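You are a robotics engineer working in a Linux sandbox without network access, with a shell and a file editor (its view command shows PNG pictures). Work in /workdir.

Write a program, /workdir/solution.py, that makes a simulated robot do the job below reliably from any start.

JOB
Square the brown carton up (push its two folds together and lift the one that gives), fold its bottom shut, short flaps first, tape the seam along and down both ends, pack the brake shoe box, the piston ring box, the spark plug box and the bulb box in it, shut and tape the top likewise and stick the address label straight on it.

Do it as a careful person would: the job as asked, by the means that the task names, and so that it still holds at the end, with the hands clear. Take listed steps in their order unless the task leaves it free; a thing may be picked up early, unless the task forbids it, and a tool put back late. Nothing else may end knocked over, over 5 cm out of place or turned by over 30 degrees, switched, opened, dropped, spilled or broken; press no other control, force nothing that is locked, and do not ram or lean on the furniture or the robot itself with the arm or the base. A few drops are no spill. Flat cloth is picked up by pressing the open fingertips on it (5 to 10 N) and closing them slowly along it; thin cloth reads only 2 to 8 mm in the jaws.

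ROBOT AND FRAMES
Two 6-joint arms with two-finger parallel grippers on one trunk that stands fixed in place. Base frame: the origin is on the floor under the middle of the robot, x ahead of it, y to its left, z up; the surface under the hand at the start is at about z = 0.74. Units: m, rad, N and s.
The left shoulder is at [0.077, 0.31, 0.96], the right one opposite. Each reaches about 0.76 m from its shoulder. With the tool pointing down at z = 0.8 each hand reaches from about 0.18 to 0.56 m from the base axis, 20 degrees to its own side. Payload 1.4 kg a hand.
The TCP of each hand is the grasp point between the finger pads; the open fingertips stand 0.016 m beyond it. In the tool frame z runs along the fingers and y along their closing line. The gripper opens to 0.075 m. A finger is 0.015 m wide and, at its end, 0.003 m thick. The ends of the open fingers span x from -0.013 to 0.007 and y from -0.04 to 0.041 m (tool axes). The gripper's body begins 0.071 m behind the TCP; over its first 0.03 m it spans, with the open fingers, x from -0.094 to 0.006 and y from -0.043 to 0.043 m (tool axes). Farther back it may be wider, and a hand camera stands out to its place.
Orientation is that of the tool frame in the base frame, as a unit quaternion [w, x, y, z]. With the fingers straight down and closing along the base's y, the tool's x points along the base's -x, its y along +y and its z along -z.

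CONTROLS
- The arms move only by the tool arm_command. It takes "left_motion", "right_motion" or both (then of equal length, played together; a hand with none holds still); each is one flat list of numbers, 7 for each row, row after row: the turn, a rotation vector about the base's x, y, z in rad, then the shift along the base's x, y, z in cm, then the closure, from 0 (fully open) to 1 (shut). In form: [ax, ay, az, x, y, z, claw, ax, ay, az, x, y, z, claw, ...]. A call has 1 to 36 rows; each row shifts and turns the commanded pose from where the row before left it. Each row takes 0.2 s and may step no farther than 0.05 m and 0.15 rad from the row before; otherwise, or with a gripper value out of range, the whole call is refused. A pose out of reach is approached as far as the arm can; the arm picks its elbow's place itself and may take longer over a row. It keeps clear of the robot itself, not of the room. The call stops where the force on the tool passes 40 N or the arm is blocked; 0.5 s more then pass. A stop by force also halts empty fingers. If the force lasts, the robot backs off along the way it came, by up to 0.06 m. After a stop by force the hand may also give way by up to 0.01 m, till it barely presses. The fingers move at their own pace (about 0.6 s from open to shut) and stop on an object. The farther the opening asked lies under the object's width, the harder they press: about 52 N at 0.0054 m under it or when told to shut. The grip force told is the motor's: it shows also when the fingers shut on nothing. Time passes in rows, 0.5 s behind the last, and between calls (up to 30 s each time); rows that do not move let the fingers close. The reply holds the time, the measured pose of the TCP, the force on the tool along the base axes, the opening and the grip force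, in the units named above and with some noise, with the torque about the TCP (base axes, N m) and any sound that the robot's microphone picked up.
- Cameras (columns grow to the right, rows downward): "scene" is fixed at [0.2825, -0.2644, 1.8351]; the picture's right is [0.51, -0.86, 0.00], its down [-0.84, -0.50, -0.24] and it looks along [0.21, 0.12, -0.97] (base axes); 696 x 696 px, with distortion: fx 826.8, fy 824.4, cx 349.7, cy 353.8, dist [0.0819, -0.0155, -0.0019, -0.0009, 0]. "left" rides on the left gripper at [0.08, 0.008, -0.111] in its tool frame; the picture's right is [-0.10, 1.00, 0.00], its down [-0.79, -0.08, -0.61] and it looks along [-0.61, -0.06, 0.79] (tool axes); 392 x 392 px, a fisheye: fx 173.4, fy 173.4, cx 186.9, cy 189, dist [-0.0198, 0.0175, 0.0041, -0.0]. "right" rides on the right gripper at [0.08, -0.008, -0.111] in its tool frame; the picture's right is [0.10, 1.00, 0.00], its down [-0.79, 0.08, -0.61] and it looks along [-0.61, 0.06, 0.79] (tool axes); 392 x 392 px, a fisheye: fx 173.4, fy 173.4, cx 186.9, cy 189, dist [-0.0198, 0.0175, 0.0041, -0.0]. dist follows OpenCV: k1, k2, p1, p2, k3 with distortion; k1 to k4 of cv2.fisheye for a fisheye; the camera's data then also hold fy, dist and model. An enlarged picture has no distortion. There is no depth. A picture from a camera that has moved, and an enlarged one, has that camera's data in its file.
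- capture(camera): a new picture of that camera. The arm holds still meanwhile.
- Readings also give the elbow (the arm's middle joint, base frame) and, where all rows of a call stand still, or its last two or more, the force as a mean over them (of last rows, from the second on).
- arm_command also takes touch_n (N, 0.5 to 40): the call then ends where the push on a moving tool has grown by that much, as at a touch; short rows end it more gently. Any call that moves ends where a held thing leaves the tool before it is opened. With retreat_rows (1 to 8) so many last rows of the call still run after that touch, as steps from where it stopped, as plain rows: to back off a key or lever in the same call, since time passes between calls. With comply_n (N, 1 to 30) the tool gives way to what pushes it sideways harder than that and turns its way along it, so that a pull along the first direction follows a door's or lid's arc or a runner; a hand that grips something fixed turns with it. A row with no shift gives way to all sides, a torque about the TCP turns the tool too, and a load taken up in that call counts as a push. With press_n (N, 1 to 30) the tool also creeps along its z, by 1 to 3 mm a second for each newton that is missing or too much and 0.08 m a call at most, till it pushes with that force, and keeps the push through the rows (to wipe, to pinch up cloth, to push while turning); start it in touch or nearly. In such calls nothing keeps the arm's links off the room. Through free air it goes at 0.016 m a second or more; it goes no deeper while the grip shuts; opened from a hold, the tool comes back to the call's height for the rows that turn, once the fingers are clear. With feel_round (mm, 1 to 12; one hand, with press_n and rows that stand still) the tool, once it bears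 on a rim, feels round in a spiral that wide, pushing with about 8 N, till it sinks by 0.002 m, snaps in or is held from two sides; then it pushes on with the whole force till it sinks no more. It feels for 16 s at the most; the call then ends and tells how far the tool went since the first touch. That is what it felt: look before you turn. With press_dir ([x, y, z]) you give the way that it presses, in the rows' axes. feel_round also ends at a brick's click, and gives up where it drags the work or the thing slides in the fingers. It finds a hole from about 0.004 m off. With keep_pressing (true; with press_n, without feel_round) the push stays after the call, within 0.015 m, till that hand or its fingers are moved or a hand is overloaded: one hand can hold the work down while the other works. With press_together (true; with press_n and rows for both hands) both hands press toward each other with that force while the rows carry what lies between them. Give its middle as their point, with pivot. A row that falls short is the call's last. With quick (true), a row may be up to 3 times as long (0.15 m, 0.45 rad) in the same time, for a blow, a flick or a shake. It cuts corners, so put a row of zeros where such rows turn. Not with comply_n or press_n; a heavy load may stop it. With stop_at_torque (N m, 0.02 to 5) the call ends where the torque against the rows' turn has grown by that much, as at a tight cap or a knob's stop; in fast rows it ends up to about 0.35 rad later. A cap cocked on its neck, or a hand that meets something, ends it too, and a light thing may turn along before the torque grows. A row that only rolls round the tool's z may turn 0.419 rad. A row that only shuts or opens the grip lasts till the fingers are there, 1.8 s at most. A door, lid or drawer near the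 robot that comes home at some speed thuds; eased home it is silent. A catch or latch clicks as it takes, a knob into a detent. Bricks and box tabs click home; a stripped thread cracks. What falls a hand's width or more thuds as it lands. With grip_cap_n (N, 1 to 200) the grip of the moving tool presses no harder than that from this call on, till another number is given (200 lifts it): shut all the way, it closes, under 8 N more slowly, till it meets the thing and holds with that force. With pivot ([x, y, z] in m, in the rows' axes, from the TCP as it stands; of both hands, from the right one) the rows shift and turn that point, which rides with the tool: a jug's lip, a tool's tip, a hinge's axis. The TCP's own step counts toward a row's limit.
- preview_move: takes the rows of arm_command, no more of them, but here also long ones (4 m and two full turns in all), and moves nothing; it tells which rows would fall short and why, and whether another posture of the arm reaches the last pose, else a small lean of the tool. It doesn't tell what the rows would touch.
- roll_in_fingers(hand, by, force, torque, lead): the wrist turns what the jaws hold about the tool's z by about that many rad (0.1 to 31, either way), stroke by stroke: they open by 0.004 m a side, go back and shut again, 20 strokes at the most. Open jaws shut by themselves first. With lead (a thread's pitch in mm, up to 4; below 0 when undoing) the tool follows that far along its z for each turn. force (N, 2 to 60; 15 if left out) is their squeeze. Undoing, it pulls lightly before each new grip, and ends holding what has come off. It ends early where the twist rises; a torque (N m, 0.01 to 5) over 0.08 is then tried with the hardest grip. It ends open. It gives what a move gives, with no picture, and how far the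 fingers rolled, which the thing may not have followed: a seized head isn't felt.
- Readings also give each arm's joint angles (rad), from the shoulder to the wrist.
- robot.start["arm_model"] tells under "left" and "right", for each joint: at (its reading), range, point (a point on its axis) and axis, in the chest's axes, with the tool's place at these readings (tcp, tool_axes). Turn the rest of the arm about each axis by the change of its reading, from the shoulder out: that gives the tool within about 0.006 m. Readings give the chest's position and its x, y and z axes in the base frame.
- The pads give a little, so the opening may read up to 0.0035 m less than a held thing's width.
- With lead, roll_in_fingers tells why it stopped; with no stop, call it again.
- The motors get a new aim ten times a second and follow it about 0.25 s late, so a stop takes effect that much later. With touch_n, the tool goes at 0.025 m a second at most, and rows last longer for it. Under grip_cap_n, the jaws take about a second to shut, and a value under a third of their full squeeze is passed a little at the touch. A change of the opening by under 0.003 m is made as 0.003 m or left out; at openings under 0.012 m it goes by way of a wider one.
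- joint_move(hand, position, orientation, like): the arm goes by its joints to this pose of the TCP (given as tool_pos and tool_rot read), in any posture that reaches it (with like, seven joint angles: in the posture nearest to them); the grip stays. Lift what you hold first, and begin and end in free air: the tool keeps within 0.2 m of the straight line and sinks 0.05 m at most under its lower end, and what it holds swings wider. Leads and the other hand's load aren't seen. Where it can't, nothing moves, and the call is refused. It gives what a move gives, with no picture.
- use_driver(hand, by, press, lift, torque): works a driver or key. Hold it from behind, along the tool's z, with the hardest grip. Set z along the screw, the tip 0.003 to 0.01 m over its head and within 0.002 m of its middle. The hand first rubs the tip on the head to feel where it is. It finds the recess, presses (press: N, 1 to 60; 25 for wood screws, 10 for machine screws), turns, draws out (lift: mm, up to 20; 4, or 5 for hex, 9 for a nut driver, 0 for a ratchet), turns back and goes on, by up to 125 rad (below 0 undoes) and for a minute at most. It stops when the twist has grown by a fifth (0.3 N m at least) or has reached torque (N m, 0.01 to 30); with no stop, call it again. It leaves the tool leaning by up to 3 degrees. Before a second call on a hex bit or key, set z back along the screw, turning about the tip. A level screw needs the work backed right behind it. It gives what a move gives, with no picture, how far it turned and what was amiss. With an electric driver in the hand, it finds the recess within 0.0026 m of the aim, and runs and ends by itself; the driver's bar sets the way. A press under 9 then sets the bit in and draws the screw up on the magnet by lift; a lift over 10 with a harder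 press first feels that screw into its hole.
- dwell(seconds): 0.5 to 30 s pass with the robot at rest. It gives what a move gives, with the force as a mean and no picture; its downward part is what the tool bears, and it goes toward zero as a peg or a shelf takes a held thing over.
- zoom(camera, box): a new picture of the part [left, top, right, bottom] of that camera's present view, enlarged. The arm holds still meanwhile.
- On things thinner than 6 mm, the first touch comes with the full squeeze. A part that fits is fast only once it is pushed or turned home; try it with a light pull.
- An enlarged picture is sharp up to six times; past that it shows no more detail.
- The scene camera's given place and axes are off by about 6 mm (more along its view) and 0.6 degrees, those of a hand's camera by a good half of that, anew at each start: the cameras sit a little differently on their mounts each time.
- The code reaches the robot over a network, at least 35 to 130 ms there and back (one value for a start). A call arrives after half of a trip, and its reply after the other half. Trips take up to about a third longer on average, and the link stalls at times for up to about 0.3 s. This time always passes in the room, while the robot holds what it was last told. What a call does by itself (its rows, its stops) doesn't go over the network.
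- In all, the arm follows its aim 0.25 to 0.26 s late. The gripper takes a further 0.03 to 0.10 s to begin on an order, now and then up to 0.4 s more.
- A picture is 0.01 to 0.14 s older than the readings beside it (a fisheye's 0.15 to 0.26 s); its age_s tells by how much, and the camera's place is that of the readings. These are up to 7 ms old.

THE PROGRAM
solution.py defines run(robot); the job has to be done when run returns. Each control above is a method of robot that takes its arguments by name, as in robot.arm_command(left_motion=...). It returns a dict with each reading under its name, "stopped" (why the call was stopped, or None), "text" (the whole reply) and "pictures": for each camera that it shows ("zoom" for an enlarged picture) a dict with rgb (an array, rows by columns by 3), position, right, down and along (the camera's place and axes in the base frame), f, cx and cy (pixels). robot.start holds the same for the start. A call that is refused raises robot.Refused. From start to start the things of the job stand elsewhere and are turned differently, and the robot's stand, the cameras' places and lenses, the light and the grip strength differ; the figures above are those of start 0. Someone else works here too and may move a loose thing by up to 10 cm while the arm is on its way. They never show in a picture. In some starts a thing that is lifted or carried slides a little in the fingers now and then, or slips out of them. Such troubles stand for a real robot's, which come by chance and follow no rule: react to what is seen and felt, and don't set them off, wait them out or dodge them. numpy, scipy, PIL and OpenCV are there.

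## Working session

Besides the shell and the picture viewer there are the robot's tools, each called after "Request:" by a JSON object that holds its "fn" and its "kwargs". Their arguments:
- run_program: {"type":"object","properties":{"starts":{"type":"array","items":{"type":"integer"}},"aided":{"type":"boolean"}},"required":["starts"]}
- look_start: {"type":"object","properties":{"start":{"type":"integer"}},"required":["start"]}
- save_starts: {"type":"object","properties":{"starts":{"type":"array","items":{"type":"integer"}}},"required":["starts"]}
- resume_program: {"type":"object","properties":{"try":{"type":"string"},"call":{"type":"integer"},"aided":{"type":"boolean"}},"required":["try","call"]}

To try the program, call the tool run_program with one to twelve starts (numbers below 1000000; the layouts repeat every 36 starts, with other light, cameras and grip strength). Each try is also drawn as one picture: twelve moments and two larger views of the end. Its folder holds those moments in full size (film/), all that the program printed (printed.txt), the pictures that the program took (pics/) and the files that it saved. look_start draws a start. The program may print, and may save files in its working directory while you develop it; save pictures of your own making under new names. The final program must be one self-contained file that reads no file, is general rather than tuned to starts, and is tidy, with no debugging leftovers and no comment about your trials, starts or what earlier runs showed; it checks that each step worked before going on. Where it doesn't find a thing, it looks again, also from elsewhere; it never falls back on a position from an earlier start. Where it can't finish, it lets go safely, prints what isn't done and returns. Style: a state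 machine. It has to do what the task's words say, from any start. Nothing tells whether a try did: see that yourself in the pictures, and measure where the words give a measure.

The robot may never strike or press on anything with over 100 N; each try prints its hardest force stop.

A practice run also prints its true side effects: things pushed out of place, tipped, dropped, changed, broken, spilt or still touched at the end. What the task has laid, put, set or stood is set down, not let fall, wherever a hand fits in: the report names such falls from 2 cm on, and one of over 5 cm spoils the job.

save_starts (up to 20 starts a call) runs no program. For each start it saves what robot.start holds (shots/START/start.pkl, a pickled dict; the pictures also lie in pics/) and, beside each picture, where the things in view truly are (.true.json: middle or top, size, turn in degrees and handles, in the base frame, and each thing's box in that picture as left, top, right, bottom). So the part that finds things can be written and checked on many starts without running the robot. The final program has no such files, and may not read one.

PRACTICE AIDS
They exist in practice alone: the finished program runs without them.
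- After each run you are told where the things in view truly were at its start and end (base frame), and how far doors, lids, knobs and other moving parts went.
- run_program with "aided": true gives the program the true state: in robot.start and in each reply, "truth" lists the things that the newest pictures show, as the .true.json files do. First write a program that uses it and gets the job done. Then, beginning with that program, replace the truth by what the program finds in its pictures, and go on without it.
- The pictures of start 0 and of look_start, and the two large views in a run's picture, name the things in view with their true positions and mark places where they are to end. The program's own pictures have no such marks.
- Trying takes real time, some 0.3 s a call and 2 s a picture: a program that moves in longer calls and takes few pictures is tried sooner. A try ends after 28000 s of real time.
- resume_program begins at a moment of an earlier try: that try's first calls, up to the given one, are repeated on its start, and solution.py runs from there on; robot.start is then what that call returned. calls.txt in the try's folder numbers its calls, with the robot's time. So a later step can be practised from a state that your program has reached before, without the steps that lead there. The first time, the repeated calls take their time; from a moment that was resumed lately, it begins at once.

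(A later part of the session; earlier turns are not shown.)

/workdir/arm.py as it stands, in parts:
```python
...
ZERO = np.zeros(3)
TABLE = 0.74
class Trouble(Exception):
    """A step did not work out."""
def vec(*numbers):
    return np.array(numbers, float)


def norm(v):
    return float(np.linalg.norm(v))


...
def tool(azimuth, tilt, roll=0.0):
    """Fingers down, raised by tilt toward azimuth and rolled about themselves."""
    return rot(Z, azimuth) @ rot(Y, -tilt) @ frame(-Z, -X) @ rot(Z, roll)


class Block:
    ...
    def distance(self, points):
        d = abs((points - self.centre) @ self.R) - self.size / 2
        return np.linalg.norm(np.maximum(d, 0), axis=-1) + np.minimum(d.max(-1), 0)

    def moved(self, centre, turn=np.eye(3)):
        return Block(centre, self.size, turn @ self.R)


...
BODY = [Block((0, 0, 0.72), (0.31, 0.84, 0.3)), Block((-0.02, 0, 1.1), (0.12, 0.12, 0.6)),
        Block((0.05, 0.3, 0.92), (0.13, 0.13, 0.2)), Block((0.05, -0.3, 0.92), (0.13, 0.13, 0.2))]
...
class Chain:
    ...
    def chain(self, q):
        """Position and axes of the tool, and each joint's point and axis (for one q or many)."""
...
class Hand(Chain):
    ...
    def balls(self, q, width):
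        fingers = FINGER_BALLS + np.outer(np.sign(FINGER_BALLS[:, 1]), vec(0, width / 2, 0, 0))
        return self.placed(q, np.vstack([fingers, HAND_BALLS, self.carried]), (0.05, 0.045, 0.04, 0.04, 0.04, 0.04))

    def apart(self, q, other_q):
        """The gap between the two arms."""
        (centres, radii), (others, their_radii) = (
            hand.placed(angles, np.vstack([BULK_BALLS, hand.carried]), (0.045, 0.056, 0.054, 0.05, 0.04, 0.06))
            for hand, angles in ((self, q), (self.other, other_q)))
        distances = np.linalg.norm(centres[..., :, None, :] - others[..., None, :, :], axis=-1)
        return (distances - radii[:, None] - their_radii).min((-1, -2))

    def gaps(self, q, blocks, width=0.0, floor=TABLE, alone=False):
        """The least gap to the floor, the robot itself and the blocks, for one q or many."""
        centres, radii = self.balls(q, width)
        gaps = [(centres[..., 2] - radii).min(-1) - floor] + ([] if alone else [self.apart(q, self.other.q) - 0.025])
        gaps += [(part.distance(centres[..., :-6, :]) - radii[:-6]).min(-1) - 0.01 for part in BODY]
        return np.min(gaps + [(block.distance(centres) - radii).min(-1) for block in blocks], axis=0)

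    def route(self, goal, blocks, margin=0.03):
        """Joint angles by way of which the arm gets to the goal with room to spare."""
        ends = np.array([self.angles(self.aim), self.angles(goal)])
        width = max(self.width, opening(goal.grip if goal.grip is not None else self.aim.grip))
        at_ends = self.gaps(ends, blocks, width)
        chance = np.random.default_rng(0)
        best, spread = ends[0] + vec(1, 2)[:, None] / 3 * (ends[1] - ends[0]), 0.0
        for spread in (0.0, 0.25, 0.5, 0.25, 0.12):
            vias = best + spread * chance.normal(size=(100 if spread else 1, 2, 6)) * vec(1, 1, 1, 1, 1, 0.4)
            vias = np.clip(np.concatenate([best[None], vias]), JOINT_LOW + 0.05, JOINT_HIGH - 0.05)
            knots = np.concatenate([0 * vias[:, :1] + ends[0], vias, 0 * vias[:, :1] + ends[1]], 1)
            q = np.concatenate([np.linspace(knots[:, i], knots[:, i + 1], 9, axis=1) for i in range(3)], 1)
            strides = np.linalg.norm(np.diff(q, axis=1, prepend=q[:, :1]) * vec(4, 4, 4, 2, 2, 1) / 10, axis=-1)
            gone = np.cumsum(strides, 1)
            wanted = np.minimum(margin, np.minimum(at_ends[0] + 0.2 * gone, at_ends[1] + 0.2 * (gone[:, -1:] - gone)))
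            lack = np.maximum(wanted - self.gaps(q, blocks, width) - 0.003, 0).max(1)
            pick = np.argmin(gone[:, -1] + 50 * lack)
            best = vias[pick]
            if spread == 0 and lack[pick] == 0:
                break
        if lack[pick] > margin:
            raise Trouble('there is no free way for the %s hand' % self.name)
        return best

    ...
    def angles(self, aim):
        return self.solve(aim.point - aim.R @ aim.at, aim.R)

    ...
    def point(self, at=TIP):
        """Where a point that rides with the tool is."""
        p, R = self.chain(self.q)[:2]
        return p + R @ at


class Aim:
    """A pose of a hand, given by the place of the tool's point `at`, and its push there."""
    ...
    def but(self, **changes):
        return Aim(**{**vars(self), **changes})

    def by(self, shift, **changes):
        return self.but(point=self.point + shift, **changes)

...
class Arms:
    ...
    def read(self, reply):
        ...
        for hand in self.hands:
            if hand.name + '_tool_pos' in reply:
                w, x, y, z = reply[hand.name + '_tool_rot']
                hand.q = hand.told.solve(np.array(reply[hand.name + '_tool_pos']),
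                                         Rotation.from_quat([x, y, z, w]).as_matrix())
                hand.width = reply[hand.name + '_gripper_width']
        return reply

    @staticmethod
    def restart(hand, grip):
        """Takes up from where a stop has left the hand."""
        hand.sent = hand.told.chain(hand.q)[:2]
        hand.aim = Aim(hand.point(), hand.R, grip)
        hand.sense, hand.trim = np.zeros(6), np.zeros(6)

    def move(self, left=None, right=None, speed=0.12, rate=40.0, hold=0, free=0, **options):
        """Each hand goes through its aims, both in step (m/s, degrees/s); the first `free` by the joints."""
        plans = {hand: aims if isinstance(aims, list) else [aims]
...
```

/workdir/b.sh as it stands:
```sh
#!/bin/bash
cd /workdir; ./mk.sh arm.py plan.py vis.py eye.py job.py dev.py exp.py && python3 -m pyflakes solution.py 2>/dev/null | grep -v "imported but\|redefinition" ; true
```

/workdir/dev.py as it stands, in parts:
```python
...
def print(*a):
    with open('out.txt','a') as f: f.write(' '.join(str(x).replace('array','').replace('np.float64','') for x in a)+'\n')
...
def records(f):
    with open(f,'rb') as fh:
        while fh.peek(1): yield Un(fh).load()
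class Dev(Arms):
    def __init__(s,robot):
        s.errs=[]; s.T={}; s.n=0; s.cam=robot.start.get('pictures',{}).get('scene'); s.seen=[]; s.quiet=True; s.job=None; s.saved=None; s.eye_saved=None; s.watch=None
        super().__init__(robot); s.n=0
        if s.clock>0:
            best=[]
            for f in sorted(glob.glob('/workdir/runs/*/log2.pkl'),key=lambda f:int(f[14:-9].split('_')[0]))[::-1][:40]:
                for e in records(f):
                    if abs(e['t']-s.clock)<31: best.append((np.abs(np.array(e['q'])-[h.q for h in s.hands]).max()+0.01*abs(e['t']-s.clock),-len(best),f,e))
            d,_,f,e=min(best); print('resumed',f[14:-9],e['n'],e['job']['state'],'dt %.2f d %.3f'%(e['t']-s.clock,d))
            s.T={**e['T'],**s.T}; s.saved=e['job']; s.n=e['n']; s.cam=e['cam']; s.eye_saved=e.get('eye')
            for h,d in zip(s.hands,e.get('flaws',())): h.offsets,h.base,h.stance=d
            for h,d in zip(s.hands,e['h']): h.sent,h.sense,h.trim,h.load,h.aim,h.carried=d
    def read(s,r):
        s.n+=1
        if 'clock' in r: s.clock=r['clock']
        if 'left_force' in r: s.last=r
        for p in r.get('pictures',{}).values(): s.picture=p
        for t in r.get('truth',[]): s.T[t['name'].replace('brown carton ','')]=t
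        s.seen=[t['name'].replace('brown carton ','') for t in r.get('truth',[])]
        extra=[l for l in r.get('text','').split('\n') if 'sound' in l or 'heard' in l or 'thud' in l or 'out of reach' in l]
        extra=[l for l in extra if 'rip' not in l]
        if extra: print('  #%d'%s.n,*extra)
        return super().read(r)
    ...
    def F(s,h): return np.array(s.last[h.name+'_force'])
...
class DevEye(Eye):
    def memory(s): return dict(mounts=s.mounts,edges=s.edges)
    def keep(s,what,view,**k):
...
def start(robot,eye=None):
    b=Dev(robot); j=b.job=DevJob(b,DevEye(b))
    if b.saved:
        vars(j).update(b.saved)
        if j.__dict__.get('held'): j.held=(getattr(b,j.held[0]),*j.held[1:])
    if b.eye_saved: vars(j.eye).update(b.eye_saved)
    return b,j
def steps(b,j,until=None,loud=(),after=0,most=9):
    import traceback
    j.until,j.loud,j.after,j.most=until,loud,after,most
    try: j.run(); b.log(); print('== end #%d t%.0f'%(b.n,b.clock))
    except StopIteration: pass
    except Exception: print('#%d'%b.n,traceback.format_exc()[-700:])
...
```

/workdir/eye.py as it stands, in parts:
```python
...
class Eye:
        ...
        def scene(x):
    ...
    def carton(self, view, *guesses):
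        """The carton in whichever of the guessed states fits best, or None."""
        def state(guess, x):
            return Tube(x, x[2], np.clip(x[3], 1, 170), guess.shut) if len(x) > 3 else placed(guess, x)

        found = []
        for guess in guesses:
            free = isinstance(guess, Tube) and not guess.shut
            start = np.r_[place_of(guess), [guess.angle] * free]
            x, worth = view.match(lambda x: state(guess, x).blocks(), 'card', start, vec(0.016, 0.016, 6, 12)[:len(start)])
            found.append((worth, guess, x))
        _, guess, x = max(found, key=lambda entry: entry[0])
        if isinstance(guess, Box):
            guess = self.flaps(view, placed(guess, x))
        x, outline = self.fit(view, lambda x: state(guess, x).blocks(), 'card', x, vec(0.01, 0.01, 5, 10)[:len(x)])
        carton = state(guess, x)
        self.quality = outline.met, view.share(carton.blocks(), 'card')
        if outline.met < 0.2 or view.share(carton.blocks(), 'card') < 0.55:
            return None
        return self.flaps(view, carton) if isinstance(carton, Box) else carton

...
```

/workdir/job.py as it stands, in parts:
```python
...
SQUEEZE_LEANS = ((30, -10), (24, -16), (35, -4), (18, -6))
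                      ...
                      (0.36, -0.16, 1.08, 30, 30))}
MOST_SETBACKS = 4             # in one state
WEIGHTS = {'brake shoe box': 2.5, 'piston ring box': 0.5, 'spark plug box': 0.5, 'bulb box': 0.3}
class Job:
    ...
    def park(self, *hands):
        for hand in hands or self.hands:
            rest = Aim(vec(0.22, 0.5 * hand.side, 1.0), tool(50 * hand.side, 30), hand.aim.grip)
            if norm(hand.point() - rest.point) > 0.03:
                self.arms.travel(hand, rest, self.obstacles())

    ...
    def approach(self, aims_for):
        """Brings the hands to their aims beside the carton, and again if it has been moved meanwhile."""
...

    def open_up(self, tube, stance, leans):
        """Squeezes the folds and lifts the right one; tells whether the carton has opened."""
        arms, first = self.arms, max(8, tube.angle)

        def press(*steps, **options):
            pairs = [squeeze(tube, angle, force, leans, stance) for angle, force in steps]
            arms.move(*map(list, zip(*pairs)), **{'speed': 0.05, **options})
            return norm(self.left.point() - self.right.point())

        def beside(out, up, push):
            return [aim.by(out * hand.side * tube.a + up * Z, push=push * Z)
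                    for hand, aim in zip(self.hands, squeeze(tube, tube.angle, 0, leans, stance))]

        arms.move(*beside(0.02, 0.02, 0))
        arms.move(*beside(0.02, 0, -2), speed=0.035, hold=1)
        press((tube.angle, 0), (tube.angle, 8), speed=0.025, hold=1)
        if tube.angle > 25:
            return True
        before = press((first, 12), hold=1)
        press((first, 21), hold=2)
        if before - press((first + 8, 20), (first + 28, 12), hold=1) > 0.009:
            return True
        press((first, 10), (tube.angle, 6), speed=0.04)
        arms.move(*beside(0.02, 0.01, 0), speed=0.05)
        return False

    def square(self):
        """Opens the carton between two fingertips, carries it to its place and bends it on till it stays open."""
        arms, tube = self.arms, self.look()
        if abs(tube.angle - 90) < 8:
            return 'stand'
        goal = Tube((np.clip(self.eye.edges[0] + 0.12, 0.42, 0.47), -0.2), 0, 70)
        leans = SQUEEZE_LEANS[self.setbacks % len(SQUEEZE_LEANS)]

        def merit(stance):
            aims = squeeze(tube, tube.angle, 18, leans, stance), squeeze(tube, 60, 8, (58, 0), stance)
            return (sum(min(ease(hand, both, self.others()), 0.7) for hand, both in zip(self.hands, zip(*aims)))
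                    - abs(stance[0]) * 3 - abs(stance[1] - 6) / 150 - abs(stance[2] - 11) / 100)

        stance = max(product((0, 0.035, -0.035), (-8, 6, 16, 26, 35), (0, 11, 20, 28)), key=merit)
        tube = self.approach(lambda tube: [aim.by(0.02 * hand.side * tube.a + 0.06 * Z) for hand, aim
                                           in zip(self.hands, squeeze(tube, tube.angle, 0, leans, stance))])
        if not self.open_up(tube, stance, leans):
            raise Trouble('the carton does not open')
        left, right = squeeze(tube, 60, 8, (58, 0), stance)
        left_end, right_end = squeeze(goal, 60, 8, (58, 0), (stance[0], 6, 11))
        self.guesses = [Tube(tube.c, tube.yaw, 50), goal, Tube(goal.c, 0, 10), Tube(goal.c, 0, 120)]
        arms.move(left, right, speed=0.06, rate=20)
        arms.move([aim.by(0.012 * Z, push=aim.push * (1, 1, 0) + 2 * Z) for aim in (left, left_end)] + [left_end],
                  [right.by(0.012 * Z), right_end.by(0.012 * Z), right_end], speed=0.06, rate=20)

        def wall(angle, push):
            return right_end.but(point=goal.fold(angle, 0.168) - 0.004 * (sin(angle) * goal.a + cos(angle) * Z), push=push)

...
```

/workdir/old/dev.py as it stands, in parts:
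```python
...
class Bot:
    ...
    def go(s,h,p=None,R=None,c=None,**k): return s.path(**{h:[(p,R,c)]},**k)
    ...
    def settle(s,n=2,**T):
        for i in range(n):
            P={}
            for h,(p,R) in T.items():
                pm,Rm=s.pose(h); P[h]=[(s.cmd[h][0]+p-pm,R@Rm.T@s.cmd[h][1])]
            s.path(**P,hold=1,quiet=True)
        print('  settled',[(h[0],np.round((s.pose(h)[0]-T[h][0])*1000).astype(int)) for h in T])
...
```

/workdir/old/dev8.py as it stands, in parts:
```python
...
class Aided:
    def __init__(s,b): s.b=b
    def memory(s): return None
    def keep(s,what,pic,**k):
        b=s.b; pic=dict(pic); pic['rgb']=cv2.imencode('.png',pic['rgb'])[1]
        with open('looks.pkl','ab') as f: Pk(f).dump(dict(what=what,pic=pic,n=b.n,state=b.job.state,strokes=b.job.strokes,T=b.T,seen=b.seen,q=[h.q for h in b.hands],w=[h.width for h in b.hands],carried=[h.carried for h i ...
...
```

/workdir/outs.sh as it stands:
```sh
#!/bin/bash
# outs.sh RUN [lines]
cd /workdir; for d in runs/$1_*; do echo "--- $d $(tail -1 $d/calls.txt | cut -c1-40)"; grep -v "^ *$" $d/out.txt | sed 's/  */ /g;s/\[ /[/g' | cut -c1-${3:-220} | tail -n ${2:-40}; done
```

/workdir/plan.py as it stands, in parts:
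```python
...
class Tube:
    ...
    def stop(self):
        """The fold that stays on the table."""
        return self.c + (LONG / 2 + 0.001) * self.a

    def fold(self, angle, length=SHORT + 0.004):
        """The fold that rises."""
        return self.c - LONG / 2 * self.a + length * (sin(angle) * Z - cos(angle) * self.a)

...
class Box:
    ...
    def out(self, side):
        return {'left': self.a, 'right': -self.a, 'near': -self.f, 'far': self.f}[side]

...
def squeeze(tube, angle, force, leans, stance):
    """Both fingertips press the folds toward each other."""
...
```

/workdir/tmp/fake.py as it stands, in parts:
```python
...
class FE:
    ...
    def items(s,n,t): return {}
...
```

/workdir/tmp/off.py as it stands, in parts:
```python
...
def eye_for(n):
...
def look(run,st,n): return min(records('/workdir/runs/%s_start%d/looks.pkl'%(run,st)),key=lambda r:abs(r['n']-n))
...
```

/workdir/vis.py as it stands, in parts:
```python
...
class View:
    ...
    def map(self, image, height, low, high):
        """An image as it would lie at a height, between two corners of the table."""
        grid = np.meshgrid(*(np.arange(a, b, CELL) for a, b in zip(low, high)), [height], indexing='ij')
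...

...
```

```bash
cd /workdir; python3 - <<'P'
s=open('arm.py').read()
a=s.index('    def gaps(self'); b=s.index('    def route(')
s=s[:a]+'''    def each_gap(self, q, blocks, width, floor=TABLE, alone=False):
        """The gaps to the floor, to each part of the robot and to each block, for one q or many."""
        centres, radii = self.balls(q, width)
        gaps = [(centres[..., 2] - radii).min(-1) - floor] + ([] if alone else [self.apart(q, self.other.q) - 0.025])
        gaps += [(part.distance(centres[..., :-6, :]) - radii[:-6]).min(-1) - 0.01 for part in BODY]
        return np.stack(gaps + [(block.distance(centres) - radii).min(-1) for block in blocks], -1)

    def gaps(self, *args, **options):
        return self.each_gap(*args, **options).min(-1)

'''+s[b:]
s=s.replace("at_ends = self.gaps(ends, blocks, width)","at_ends = self.each_gap(ends, blocks, width)")
s=s.replace('''            gone = np.cumsum(strides, 1)
            wanted = np.minimum(margin, np.minimum(at_ends[0] + 0.2 * gone, at_ends[1] + 0.2 * (gone[:, -1:] - gone)))
            lack = np.maximum(wanted - self.gaps(q, blocks, width) - 0.003, 0).max(1)
            pick = np.argmin(gone[:, -1] + 50 * lack)
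''','''            gone = np.cumsum(strides, 1)[..., None]
            wanted = np.minimum(margin, np.minimum(at_ends[0] + 0.2 * gone, at_ends[1] + 0.2 * (gone[:, -1:] - gone)))
            lack = np.maximum(wanted - self.each_gap(q, blocks, width) - 0.003, 0).max((1, 2))
            pick = np.argmin(gone[:, -1, 0] + 50 * lack)
''')
open('arm.py','w').write(s)
s=open('eye.py').read()
s=s.replace("free = isinstance(guess, Tube) and not guess.shut","free = isinstance(guess, Tube) and not guess.shut and guess.angle > 5")
s=s.replace('''    @staticmethod
    def fit(view''','''    def hiding(self, hand, aim):
        """The share of the working area that an arm would hide from the scene camera."""
        points = np.array(list(product(np.arange(0.22, 0.72, 0.04), np.arange(-0.42, 0.36, 0.04), (TABLE, 0.95))))
        p, _, joints, _ = hand.chain(hand.angles(aim))
        links = np.vstack([joints[1:5], p])
        rays = points - self.scene.position
        arm = np.linspace(links[:-1], links[1:], 5).reshape(-1, 1, 3) - self.scene.position
        return np.mean(np.linalg.norm(np.cross(arm, rays), axis=-1).min(0) < 0.07 * np.linalg.norm(rays, axis=1))

    @staticmethod
    def fit(view''')
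open('eye.py','w').write(s)
s=open('job.py').read()
s=s.replace('''            rest = Aim(vec(0.22, 0.5 * hand.side, 1.0), tool(50 * hand.side, 30), hand.aim.grip)
''','''            rests = [Aim(vec(x, y * hand.side, 1.0), tool(azimuth * hand.side, tilt), hand.aim.grip) for x, y, azimuth, tilt in RESTS]
            rest = min(rests, key=lambda aim: self.eye.hiding(hand, aim) + 0.015 * rests.index(aim))
''')
s=s.replace("MOST_SETBACKS =","RESTS = ((0.22, 0.5, 50, 30), (0.13, 0.57, 75, 30), (0.06, 0.7, 90, 50), (-0.12, 0.66, 116, 50))\nMOST_SETBACKS =")
open('job.py','w').write(s)
P
cd tmp; cat > t.py <<'P'
from off import *
for n in range(36):
    e=eye_for(n); out=[[round(100*e.hiding(h,Aim(vec(x,y*h.side,1.0),tool(az*h.side,t)))) for x,y,az,t in RESTS] for h in e.arms.hands]
    if max(out[0][0],out[1][0])>1: print(n,out,end='; ')
P
python3 t.py; cd ..; cat > exp.py <<'P'
def run(robot):
    b,j=start(robot); j.carton.angle=2; tube=j.look(); arms=b; b.quiet=False; b.watch=cs
    leans=SQUEEZE_LEANS[0]; stance=(0,6,11)
    tube=j.approach(lambda tube: [aim.by(0.02 * hand.side * tube.a + 0.06 * Z) for hand, aim in zip(j.hands, squeeze(tube, tube.angle, 0, leans, stance))])
    def press(*steps, **options):
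        pairs = [squeeze(tube, angle, force, leans, stance) for angle, force in steps]
        arms.move(*map(list, zip(*pairs)), **{'speed': 0.05, **options})
    def beside(out, up, push):
        return [aim.by(out * hand.side * tube.a + up * Z, push=push * Z) for hand, aim in zip(j.hands, squeeze(tube, tube.angle, 0, leans, stance))]
    print([np.degrees(h.q).round() for h in j.hands])
    try:
        arms.move(*beside(0.02, 0.02, 0)); arms.move(*beside(0.02, 0, -2), speed=0.035, hold=1)
        press((2,0),speed=0.025,hold=1); press((2,4),speed=0.025,hold=1); press((2,8),speed=0.025,hold=1)
        b.look(tube.stop(),0.06); b.look(tube.fold(2),0.06)
        for f in (12,17,21,25,29,33): press((8,f),hold=2)
    except Trouble as e: print(e)
P
./b.sh
```

```text
17 [[0, 0, 0, 0], [2, 0, 0, 0]]; 21 [[0, 0, 0, 0], [57, 30, 6, 2]]; 25 [[0, 0, 0, 0], [3, 0, 0, 0]]; 
```

Request:
{"fn": "resume_program", "kwargs": {"try": "083_start3", "call": 152, "aided": true}}

```text
start 3: the program crashed; ended at 283 s after 0 calls; force stops 0; side effects: none; picture: runs/084_start3/film.png
truly, at the start (base frame, m): brake shoe box middle [0.479, 0.163, 0.758], turned -109.0 degrees; brown carton inside top [0.338, -0.173, 0.828], turned -86.0 degrees; piston ring box middle [0.609, -0.161, 0.75], turned -147.0 degrees; spark plug box middle [0.359, 0.049, 0.752], turned 133.0 degrees; bulb box middle [0.262, 0.055, 0.759], turned 141.0 degrees; address label middle [0.602, 0.047, 0.815], turned -107.0 degrees; brown carton left bottom flap middle [0.291, -0.141, 0.749], turned to 0.0 degrees (shut 90.0, open 0.0); brown carton front bottom flap middle [0.289, -0.176, 0.742], turned to 0.0 degrees (shut 90.0, open 0.0); brown carton left wall middle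 [0.38, -0.135, 0.749], turned to 2.0 degrees (shut 90.0, open 0.0); brown carton left top flap middle [0.47, -0.129, 0.749], turned to 0.0 degrees (shut 90.0, open 0.0); brown carton back bottom flap middle [0.299, -0.345, 0.752], turned to 0.0 degrees (shut 90.0, open 0.0); brown carton front top flap middle [0.476, -0.164, 0.742], turned to 0.0 degrees (shut 90.0, open 0.0); brown carton back wall middle [0.393, -0.34, 0.752], turned to 178.0 degrees (shut 90.0, open 0.0); brown carton back top flap middle [0.487, -0.334, 0.752], turned to 0.0 degrees (shut 90.0, open 0.0); label feeder middle [0.627, 0.04, 0.777], turned -107.0 degrees
truly, at the end (base frame, m): brown carton middle [0.381, -0.169, 0.742], turned -86.0 degrees; brake shoe box middle [0.512, 0.209, 0.758], turned 167.0 degrees; brown carton inside top [0.337, -0.172, 0.828], turned -86.0 degrees; piston ring box middle [0.531, 0.311, 0.75], turned 90.0 degrees; spark plug box middle [0.365, 0.236, 0.752], turned 166.0 degrees; bulb box middle [0.444, 0.311, 0.759], turned -179.0 degrees; address label middle [0.602, 0.047, 0.815], turned -107.0 degrees; brown carton back bottom flap middle [0.299, -0.345, 0.752], turned to 0.0 degrees (shut 90.0, open 0.0); brown carton back wall middle [0.392, -0.339, 0.752], turned to 178.0 degrees (shut 90.0, open 0.0); brown carton back top flap middle [0.486, -0.332, 0.752], turned to 0.0 degrees (shut 90.0, open 0.0); brown carton front bottom flap middle [0.288, -0.175, 0.742], turned to 0.0 degrees (shut 90.0, open 0.0); red tape gun middle [0.515, -0.607, 0.769], turned 29.0 degrees; brown carton left bottom flap middle [0.289, -0.14, 0.749], turned to 0.0 degrees (shut 90.0, open 0.0)
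truly, parts that move: brown carton left bottom flap turns from 90 (shut) to 0 (open) degrees: 0 at the start, 0 to 0 on the way, 0 at the end; brown carton front bottom flap turns from 90 (shut) to 0 (open) degrees: 0 at the start, 0 to 0 on the way, 0 at the end; brown carton left wall turns from 90 (shut) to 0 (open) degrees: 2 at the start, 2 to 2 on the way, 2 at the end; brown carton left top flap turns from 90 (shut) to 0 (open) degrees: 0 at the start, 0 to 0 on the way, 0 at the end; brown carton back bottom flap turns from 90 (shut) to 0 (open) degrees: 0 at the start, 0 to 0 on the way, 0 at the end; brown carton front top flap turns from 90 (shut) to 0 (open) degrees: 0 at the start, 0 to 0 on the way, 0 at the end; brown carton back wall turns from 90 (shut) to 0 (open) degrees: 178 at the start, 178 to 178 on the way, 178 at the end; brown carton back top flap turns from 90 (shut) to 0 (open) degrees: 0 at the start, 0 to 0 on the way, 0 at the end
Traceback (most recent call last):
  File "solution.py", line 2222, in run
    b,j=start(robot); j.carton.angle=2; tube=j.look(); arms=b; b.quiet=False; b.watch=cs
        ~~~~~^^^^^^^
  File "solution.py", line 2200, in start
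    b=Dev(robot); j=b.job=DevJob(b,DevEye(b))
                                   ~~~~~~^^^
  File "solution.py", line 1066, in __init__
    self.scene = Lens(arms.robot.start['pictures']['scene'])
                      ~~~~~~~~~~~~~~~~~~~~~~~~~~~~^^^^^^^^^
KeyError: 'scene'
```

Request:
{"fn": "resume_program", "kwargs": {"try": "083_start8", "call": 130, "aided": true}}

```text
start 8: the program ran to its end; ended at 256 s after 8 calls; force stops 1, the hardest at 40 N; side effects: spares carton back is still touched; picture: runs/085_start8/film.png
truly, at the start (base frame, m): brown carton middle [0.323, -0.132, 0.742], turned -86.0 degrees; brake shoe box middle [0.281, 0.149, 0.758], turned 123.0 degrees; brown carton inside top [0.278, -0.135, 0.828], turned -86.0 degrees; piston ring box middle [0.446, 0.167, 0.75], turned -174.0 degrees; spark plug box middle [0.58, 0.018, 0.752], turned -55.0 degrees; bulb box middle [0.41, 0.064, 0.759], turned 72.0 degrees; address label middle [0.603, 0.218, 0.815], turned -107.0 degrees; brown carton left wall middle [0.32, -0.097, 0.749], turned to 2.0 degrees (shut 90.0, open 0.0); brown carton left bottom flap middle [0.23, -0.103, 0.749], turned to 0.0 degrees (shut 90.0, open 0.0); brown carton front bottom flap middle [0.229, -0.139, 0.742], turned to 0.0 degrees (shut 90.0, open 0.0); brown carton left top flap middle [0.41, -0.09, 0.749], turned to 0.0 degrees (shut 90.0, open 0.0); brown carton front top flap middle [0.416, -0.125, 0.742], turned to 0.0 degrees (shut 90.0, open 0.0); brown carton back wall middle [0.335, -0.301, 0.752], turned to 178.0 degrees (shut 90.0, open 0.0); brown carton back bottom flap middle [0.241, -0.308, 0.752], turned to 0.0 degrees (shut 90.0, open 0.0); brown carton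 back top flap middle [0.428, -0.294, 0.752], turned to 0.0 degrees (shut 90.0, open 0.0)
truly, at the end (base frame, m): brown carton middle [0.323, -0.131, 0.742], turned -86.0 degrees; brake shoe box middle [0.382, 0.38, 0.758], turned -165.0 degrees; brown carton inside top [0.279, -0.135, 0.829], turned -86.0 degrees; piston ring box middle [0.446, 0.167, 0.75], turned -174.0 degrees; spark plug box middle [0.328, 0.157, 0.752], turned -25.0 degrees; bulb box middle [0.407, 0.279, 0.759], turned -2.0 degrees; address label middle [0.603, 0.218, 0.815], turned -107.0 degrees; brown carton left wall middle [0.32, -0.096, 0.749], turned to 2.0 degrees (shut 90.0, open 0.0); brown carton back wall middle [0.336, -0.301, 0.752], turned to 178.0 degrees (shut 90.0, open 0.0); brown carton left bottom flap middle [0.231, -0.103, 0.749], turned to 0.0 degrees (shut 90.0, open 0.0); brown carton left top flap middle [0.41, -0.09, 0.749], turned to 0.0 degrees (shut 90.0, open 0.0); brown carton back bottom flap middle [0.242, -0.308, 0.752], turned to 0.0 degrees (shut 90.0, open 0.0); brown carton back top flap middle [0.429, -0.294, 0.752], turned to 0.0 degrees (shut 90.0, open 0.0); brown carton front bottom flap middle [0.23, -0.138, 0.742], turned to 0.0 degrees (shut 90.0, open 0.0); brown carton front top flap middle [0.417, -0.124, 0.742], turned to 0.0 degrees (shut 90.0, open 0.0); red tape gun middle [0.447, -0.564, 0.769], turned -3.0 degrees
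truly, parts that move: brown carton left wall turns from 90 (shut) to 0 (open) degrees: 2 at the start, 2 to 2 on the way, 2 at the end; brown carton left bottom flap turns from 90 (shut) to 0 (open) degrees: 0 at the start, 0 to 0 on the way, 0 at the end; brown carton front bottom flap turns from 90 (shut) to 0 (open) degrees: 0 at the start, 0 to 0 on the way, 0 at the end; brown carton left top flap turns from 90 (shut) to 0 (open) degrees: 0 at the start, 0 to 0 on the way, 0 at the end; brown carton front top flap turns from 90 (shut) to 0 (open) degrees: 0 at the start, 0 to 0 on the way, 0 at the end; brown carton back wall turns from 90 (shut) to 0 (open) degrees: 178 at the start, 178 to 178 on the way, 178 at the end; brown carton back bottom flap turns from 90 (shut) to 0 (open) degrees: 0 at the start, 0 to 0 on the way, 0 at the end; brown carton back top flap turns from 90 (shut) to 0 (open) degrees: 0 at the start, 0 to 0 on the way, 0 at the end
```

```bash
cd /workdir; ./outs.sh 084; ./outs.sh 085
```

```text
--- runs/084_start3 152 282.5 s arm_command
resumed 083_start3 153 square dt 0.00 d 0.003
--- runs/085_start8 138 255.7 s arm_command
resumed 083_start8 131 square dt 0.00 d 0.011
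 #132 T[322 -133] y4 2 q0.7 1.0 e[-1 -1] 0 C [329 -217 747] y4 p90 th2 
#133 l[305 14 799] e[-6 4 -1] F[0 0 2] C [329 -216 747] y4 p90 th2 
#134 r[343 -443 804] e[-1 3 -2] F[0 -1 2] C [329 -216 747] y4 p90 th2 
 #135 T[322 -133] y4 2 q0.6 1.0 e[-1 -1] 0 C [329 -216 747] y4 p90 th2 
[([33., 24., 123., 14., 68., 48.]), ([-22., 12., 128., 24., 93., -24.])]
#136 l[307 12 760] e[-5 2 0] F[0 0 2] r[341 -443 765] e[-3 3 -1] F[1 0 2] C [329 -216 747] y4 p90 th2 
#137 l[305 13 740] e[-7 3 0] F[0 2 7] r[341 -443 743] e[-3 3 -3] F[1 0 2] C [329 -216 747] y4 p90 th2 
#138 l[303 11 740] e[-10 21 0] F[-4 11 12] r[343 -426 746] e[1 0 0] F[4 -2 -2] C [329 -215 747] y4 p90 th2 
#139 l[308 2 741] e[0 0 0] F[0 -1 0] r[343 -426 746] e[0 0 0] F[0 0 0] C [329 -216 747] y4 p90 th2 
a move was cut short: stopped in row 4 (left hand): the force on the tool passed its limit at 40 N (the readings are from after the 
```

```bash
cd /workdir; python3 - <<'P'
s=open('dev.py').read()
s=s.replace("    def memory(s): return dict(mounts=s.mounts,edges=s.edges)","""    def __init__(s,b):
        if b.saved: b.robot.start['pictures']={'scene':b.cam or next(records(b.source.replace('log2','looks')))['pic']}
        super().__init__(b); b.cam={k:v for k,v in b.robot.start['pictures']['scene'].items() if k!='rgb'}
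    def memory(s): return dict(mounts=s.mounts,edges=s.edges)""")
s=s.replace("s.saved=e['job'];","s.saved=e['job']; s.source=f;")
s=s.replace("s.n=e['n']; s.cam=e['cam']","s.n=e['n']-1; s.cam=e['cam']")
s=s.replace("        if 'left_force' in r: s.last=r\n","        if 'left_force' in r: s.last=r\n        if r.get('stopped'): print('  #%d'%s.n,r['stopped'][:60],s.F(s.left).round(),s.F(s.right).round())\n")
s=s.replace("s.n=e['n']-1;","s.n=e['n'];")
open('dev.py','w').write(s)
s=open('job.py').read()
a=s.index('    def open_up('); b=s.index('    def square(self)')
s=s[:a]+'''    def open_up(self, tube, stance, leans):
        """Pushes the right fold against a fingertip at the left one and lifts it; tells whether the carton has opened."""
        arms, first = self.arms, max(8, tube.angle)
        tube = tube.moved(tube.c + 0.008 * tube.a, tube.yaw)

        def press(*steps, **options):
            pairs = [squeeze(tube, angle, force, leans, stance) for angle, force in steps]
            arms.move(*map(list, zip(*pairs)), **{'speed': 0.05, **options})
            return norm(self.left.point() - self.right.point())

        left, right = squeeze(tube, tube.angle, 0, leans, stance)
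        arms.move(left.by(0.015 * Z, push=ZERO), right.by(0.015 * Z - 0.025 * tube.a))
        arms.settle(*self.hands)
        arms.move(left, right.by(-0.025 * tube.a), speed=0.03, hold=1)
        arms.go(self.right, right.but(push=5 * tube.a), speed=0.025)
        press((tube.angle, 8), speed=0.025, hold=1)
        if tube.angle > 25:
            return True
        before = press((first, 12), hold=1)
        for force in (17, 21, 25, 29):
            if before - press((first, force), hold=2) > 0.004:
                break
        opened = before - press((first + 8, 20), (first + 28, 12), hold=1) > 0.009
        if opened and norm(self.left.point() - left.point) < 0.018:
            return True
        press((first, 10), (tube.angle, 6), speed=0.04)
        return False

'''+s[b:]
s=s.replace("        if not self.open_up(tube, stance, leans):\n            raise Trouble('the carton does not open')\n","        if not self.open_up(tube, stance, leans):\n            raise Trouble('the carton does not open')\n        tube = tube.moved(tube.c + 0.008 * tube.a, tube.yaw)\n")
open('job.py','w').write(s)
P
cat > exp.py <<'P'
def run(robot):
    b,j=start(robot); j.carton.angle=2; steps(b,j,until='short_flaps',most=0,loud=('square',))
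P
./b.sh
```

```text
(no output)
```

Request:
{"fn": "resume_program", "kwargs": {"try": "083_start8", "call": 130, "aided": true}}

```text
start 8: the program ran to its end; ended at 281 s after 22 calls; force stops 1, the hardest at 40 N; side effects: none; picture: runs/086_start8/film.png
truly, at the start (base frame, m): brown carton middle [0.323, -0.132, 0.742], turned -86.0 degrees; brake shoe box middle [0.281, 0.149, 0.758], turned 123.0 degrees; brown carton inside top [0.278, -0.135, 0.828], turned -86.0 degrees; piston ring box middle [0.446, 0.167, 0.75], turned -174.0 degrees; spark plug box middle [0.58, 0.018, 0.752], turned -55.0 degrees; bulb box middle [0.41, 0.064, 0.759], turned 72.0 degrees; address label middle [0.603, 0.218, 0.815], turned -107.0 degrees; brown carton left wall middle [0.32, -0.097, 0.749], turned to 2.0 degrees (shut 90.0, open 0.0); brown carton left bottom flap middle [0.23, -0.103, 0.749], turned to 0.0 degrees (shut 90.0, open 0.0); brown carton front bottom flap middle [0.229, -0.139, 0.742], turned to 0.0 degrees (shut 90.0, open 0.0); brown carton left top flap middle [0.41, -0.09, 0.749], turned to 0.0 degrees (shut 90.0, open 0.0); brown carton front top flap middle [0.416, -0.125, 0.742], turned to 0.0 degrees (shut 90.0, open 0.0); brown carton back wall middle [0.335, -0.301, 0.752], turned to 178.0 degrees (shut 90.0, open 0.0); brown carton back bottom flap middle [0.241, -0.308, 0.752], turned to 0.0 degrees (shut 90.0, open 0.0); brown carton back top flap middle [0.428, -0.294, 0.752], turned to 0.0 degrees (shut 90.0, open 0.0)
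truly, at the end (base frame, m): brown carton middle [0.327, -0.137, 0.742], turned -87.0 degrees; brake shoe box middle [0.382, 0.38, 0.758], turned -165.0 degrees; brown carton inside top [0.282, -0.139, 0.828], turned -87.0 degrees; piston ring box middle [0.446, 0.167, 0.75], turned -174.0 degrees; spark plug box middle [0.328, 0.157, 0.752], turned -25.0 degrees; bulb box middle [0.407, 0.279, 0.759], turned -2.0 degrees; address label middle [0.603, 0.218, 0.815], turned -107.0 degrees; brown carton back bottom flap middle [0.241, -0.311, 0.752], turned to 0.1 degrees (shut 90.0, open 0.0); brown carton back wall middle [0.334, -0.307, 0.752], turned to 178.0 degrees (shut 90.0, open 0.0); red tape gun middle [0.447, -0.564, 0.769], turned -3.0 degrees; brown carton back top flap middle [0.428, -0.303, 0.752], turned to 0.0 degrees (shut 90.0, open 0.0)
truly, parts that move: brown carton left wall turns from 90 (shut) to 0 (open) degrees: 2 at the start, 2 to 2 on the way, 2 at the end; brown carton left bottom flap turns from 90 (shut) to 0 (open) degrees: 0 at the start, 0 to 0.1 on the way, 0.1 at the end; brown carton front bottom flap turns from 90 (shut) to 0 (open) degrees: 0 at the start, 0 to 0.2 on the way, 0.2 at the end; brown carton left top flap turns from 90 (shut) to 0 (open) degrees: 0 at the start, 0 to 0 on the way, 0 at the end; brown carton front top flap turns from 90 (shut) to 0 (open) degrees: 0 at the start, 0 to 0.3 on the way, 0.3 at the end; brown carton back wall turns from 90 (shut) to 0 (open) degrees: 178 at the start, 178 to 178 on the way, 178 at the end; brown carton back bottom flap turns from 90 (shut) to 0 (open) degrees: 0 at the start, 0 to 0.1 on the way, 0.1 at the end; brown carton back top flap turns from 90 (shut) to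 0 (open) degrees: 0 at the start, 0 to 0 on the way, 0 at the end
```

```bash
cd /workdir; ./outs.sh 086
```

```text
--- runs/086_start8 152 280.8 s zoom
resumed 085_start8 132 square dt 0.00 d 0.000
== square #132 t242
 #133 T[322 -133] y4 2 q0.7 1.0 e[-1 -1] 0 C [329 -217 747] y4 p90 th2 
#134 l[305 14 798] e[-6 4 -2] F[0 0 2] C [329 -216 747] y4 p90 th2 
#135 r[343 -443 805] e[-1 3 -1] F[1 0 3] C [329 -216 747] y4 p90 th2 
 #136 T[322 -133] y4 2 q0.6 1.0 e[-1 -1] 0 C [329 -216 747] y4 p90 th2 
#137 l[308 3 754] e[-4 5 -1] F[-3 3 1] r[336 -439 759] e[-7 4 -2] F[1 -2 1] C [329 -216 747] y4 p90 th2 
#139 l[310 0 755] e[-2 2 0] F[1 1 2] r[345 -444 762] e[1 -1 1] F[-4 1 0] C [329 -216 747] y4 p90 th2 
#140 l[305 4 740] e[-8 5 0] F[0 5 9] r[346 -444 748] e[2 -1 2] F[0 0 2] C [329 -216 747] y4 p90 th2 
#141 r[340 -411 744] e[-2 7 -2] F[4 -5 -1] C [329 -202 747] y3 p90 th2 
#142 l[304 2 741] e[-9 4 1] F[-1 12 12] r[339 -410 743] e[-3 8 -3] F[3 -9 -2] C [328 -202 747] y3 p90 th2 
#143 l[303 1 741] e[-9 2 1] F[-2 16 13] r[340 -407 762] e[-2 9 -2] F[0 -10 -3] C [330 -201 757] y3 p89 r2 th2 
#144 l[302 0 742] e[-10 1 2] F[-1 21 15] r[340 -406 763] e[-2 10 -1] F[0 -15 -2] C [330 -201 757] y3 p90 r2 th2 
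#145 l[302 -1 743] e[-10 0 3] F[-2 25 15] r[339 -405 764] e[-3 11 0] F[3 -17 -2] C [330 -201 758] y3 p90 r3 th2 
#146 l[303 1 741] e[-9 2 1] F[-3 17 15] r[352 -390 848] e[12 -5 6] F[2 -14 0] C [336 -192 800] y5 p91 r14 th2 
 #147 stopped in row 13 (left hand): the force on the tool passed [0. -0. -2.] [0. -1. -2.]
#147 l[310 -5 740] e[0 0 0] F[0 0 -2] r[327 -397 747] e[0 0 0] F[0 -1 -2] C [329 -213 747] y3 p90 th2 
square: a move was cut short: stopped in row 13 (left hand): the force on the tool passed its limit at 40 N (the readings are from after the
#148 l[310 -9 744] e[1 -4 3] F[0 -2 -1] w11.9 C [330 -223 747] y3 p90 th2 
#149 l[305 -4 802] e[-5 1 1] F[-1 0 -2] w12.1 C [331 -223 747] y3 p90 th2 
#150 r[327 -402 748] e[0 -3 1] F[0 0 -2] w12.1 C [331 -222 747] y2 p90 th2 
#151 r[338 -405 815] e[10 -6 8] F[-1 -1 -3] w12.1 C [331 -222 747] y2 p90 th2 
#152 l[216 505 1006] e[-4 5 6] F[-1 0 -2] w12.1 C [331 -222 747] y2 p90 th2 
#153 r[226 -509 1011] e[6 -9 11] F[0 0 -2] w12.1 C [331 -222 747] y2 p90 th2 
 #154 T[326 -138] y2 2 q0.7 1.0 e[-1 -1] -0 C [331 -222 747] y2 p90 th2 
== square #154 t281
```

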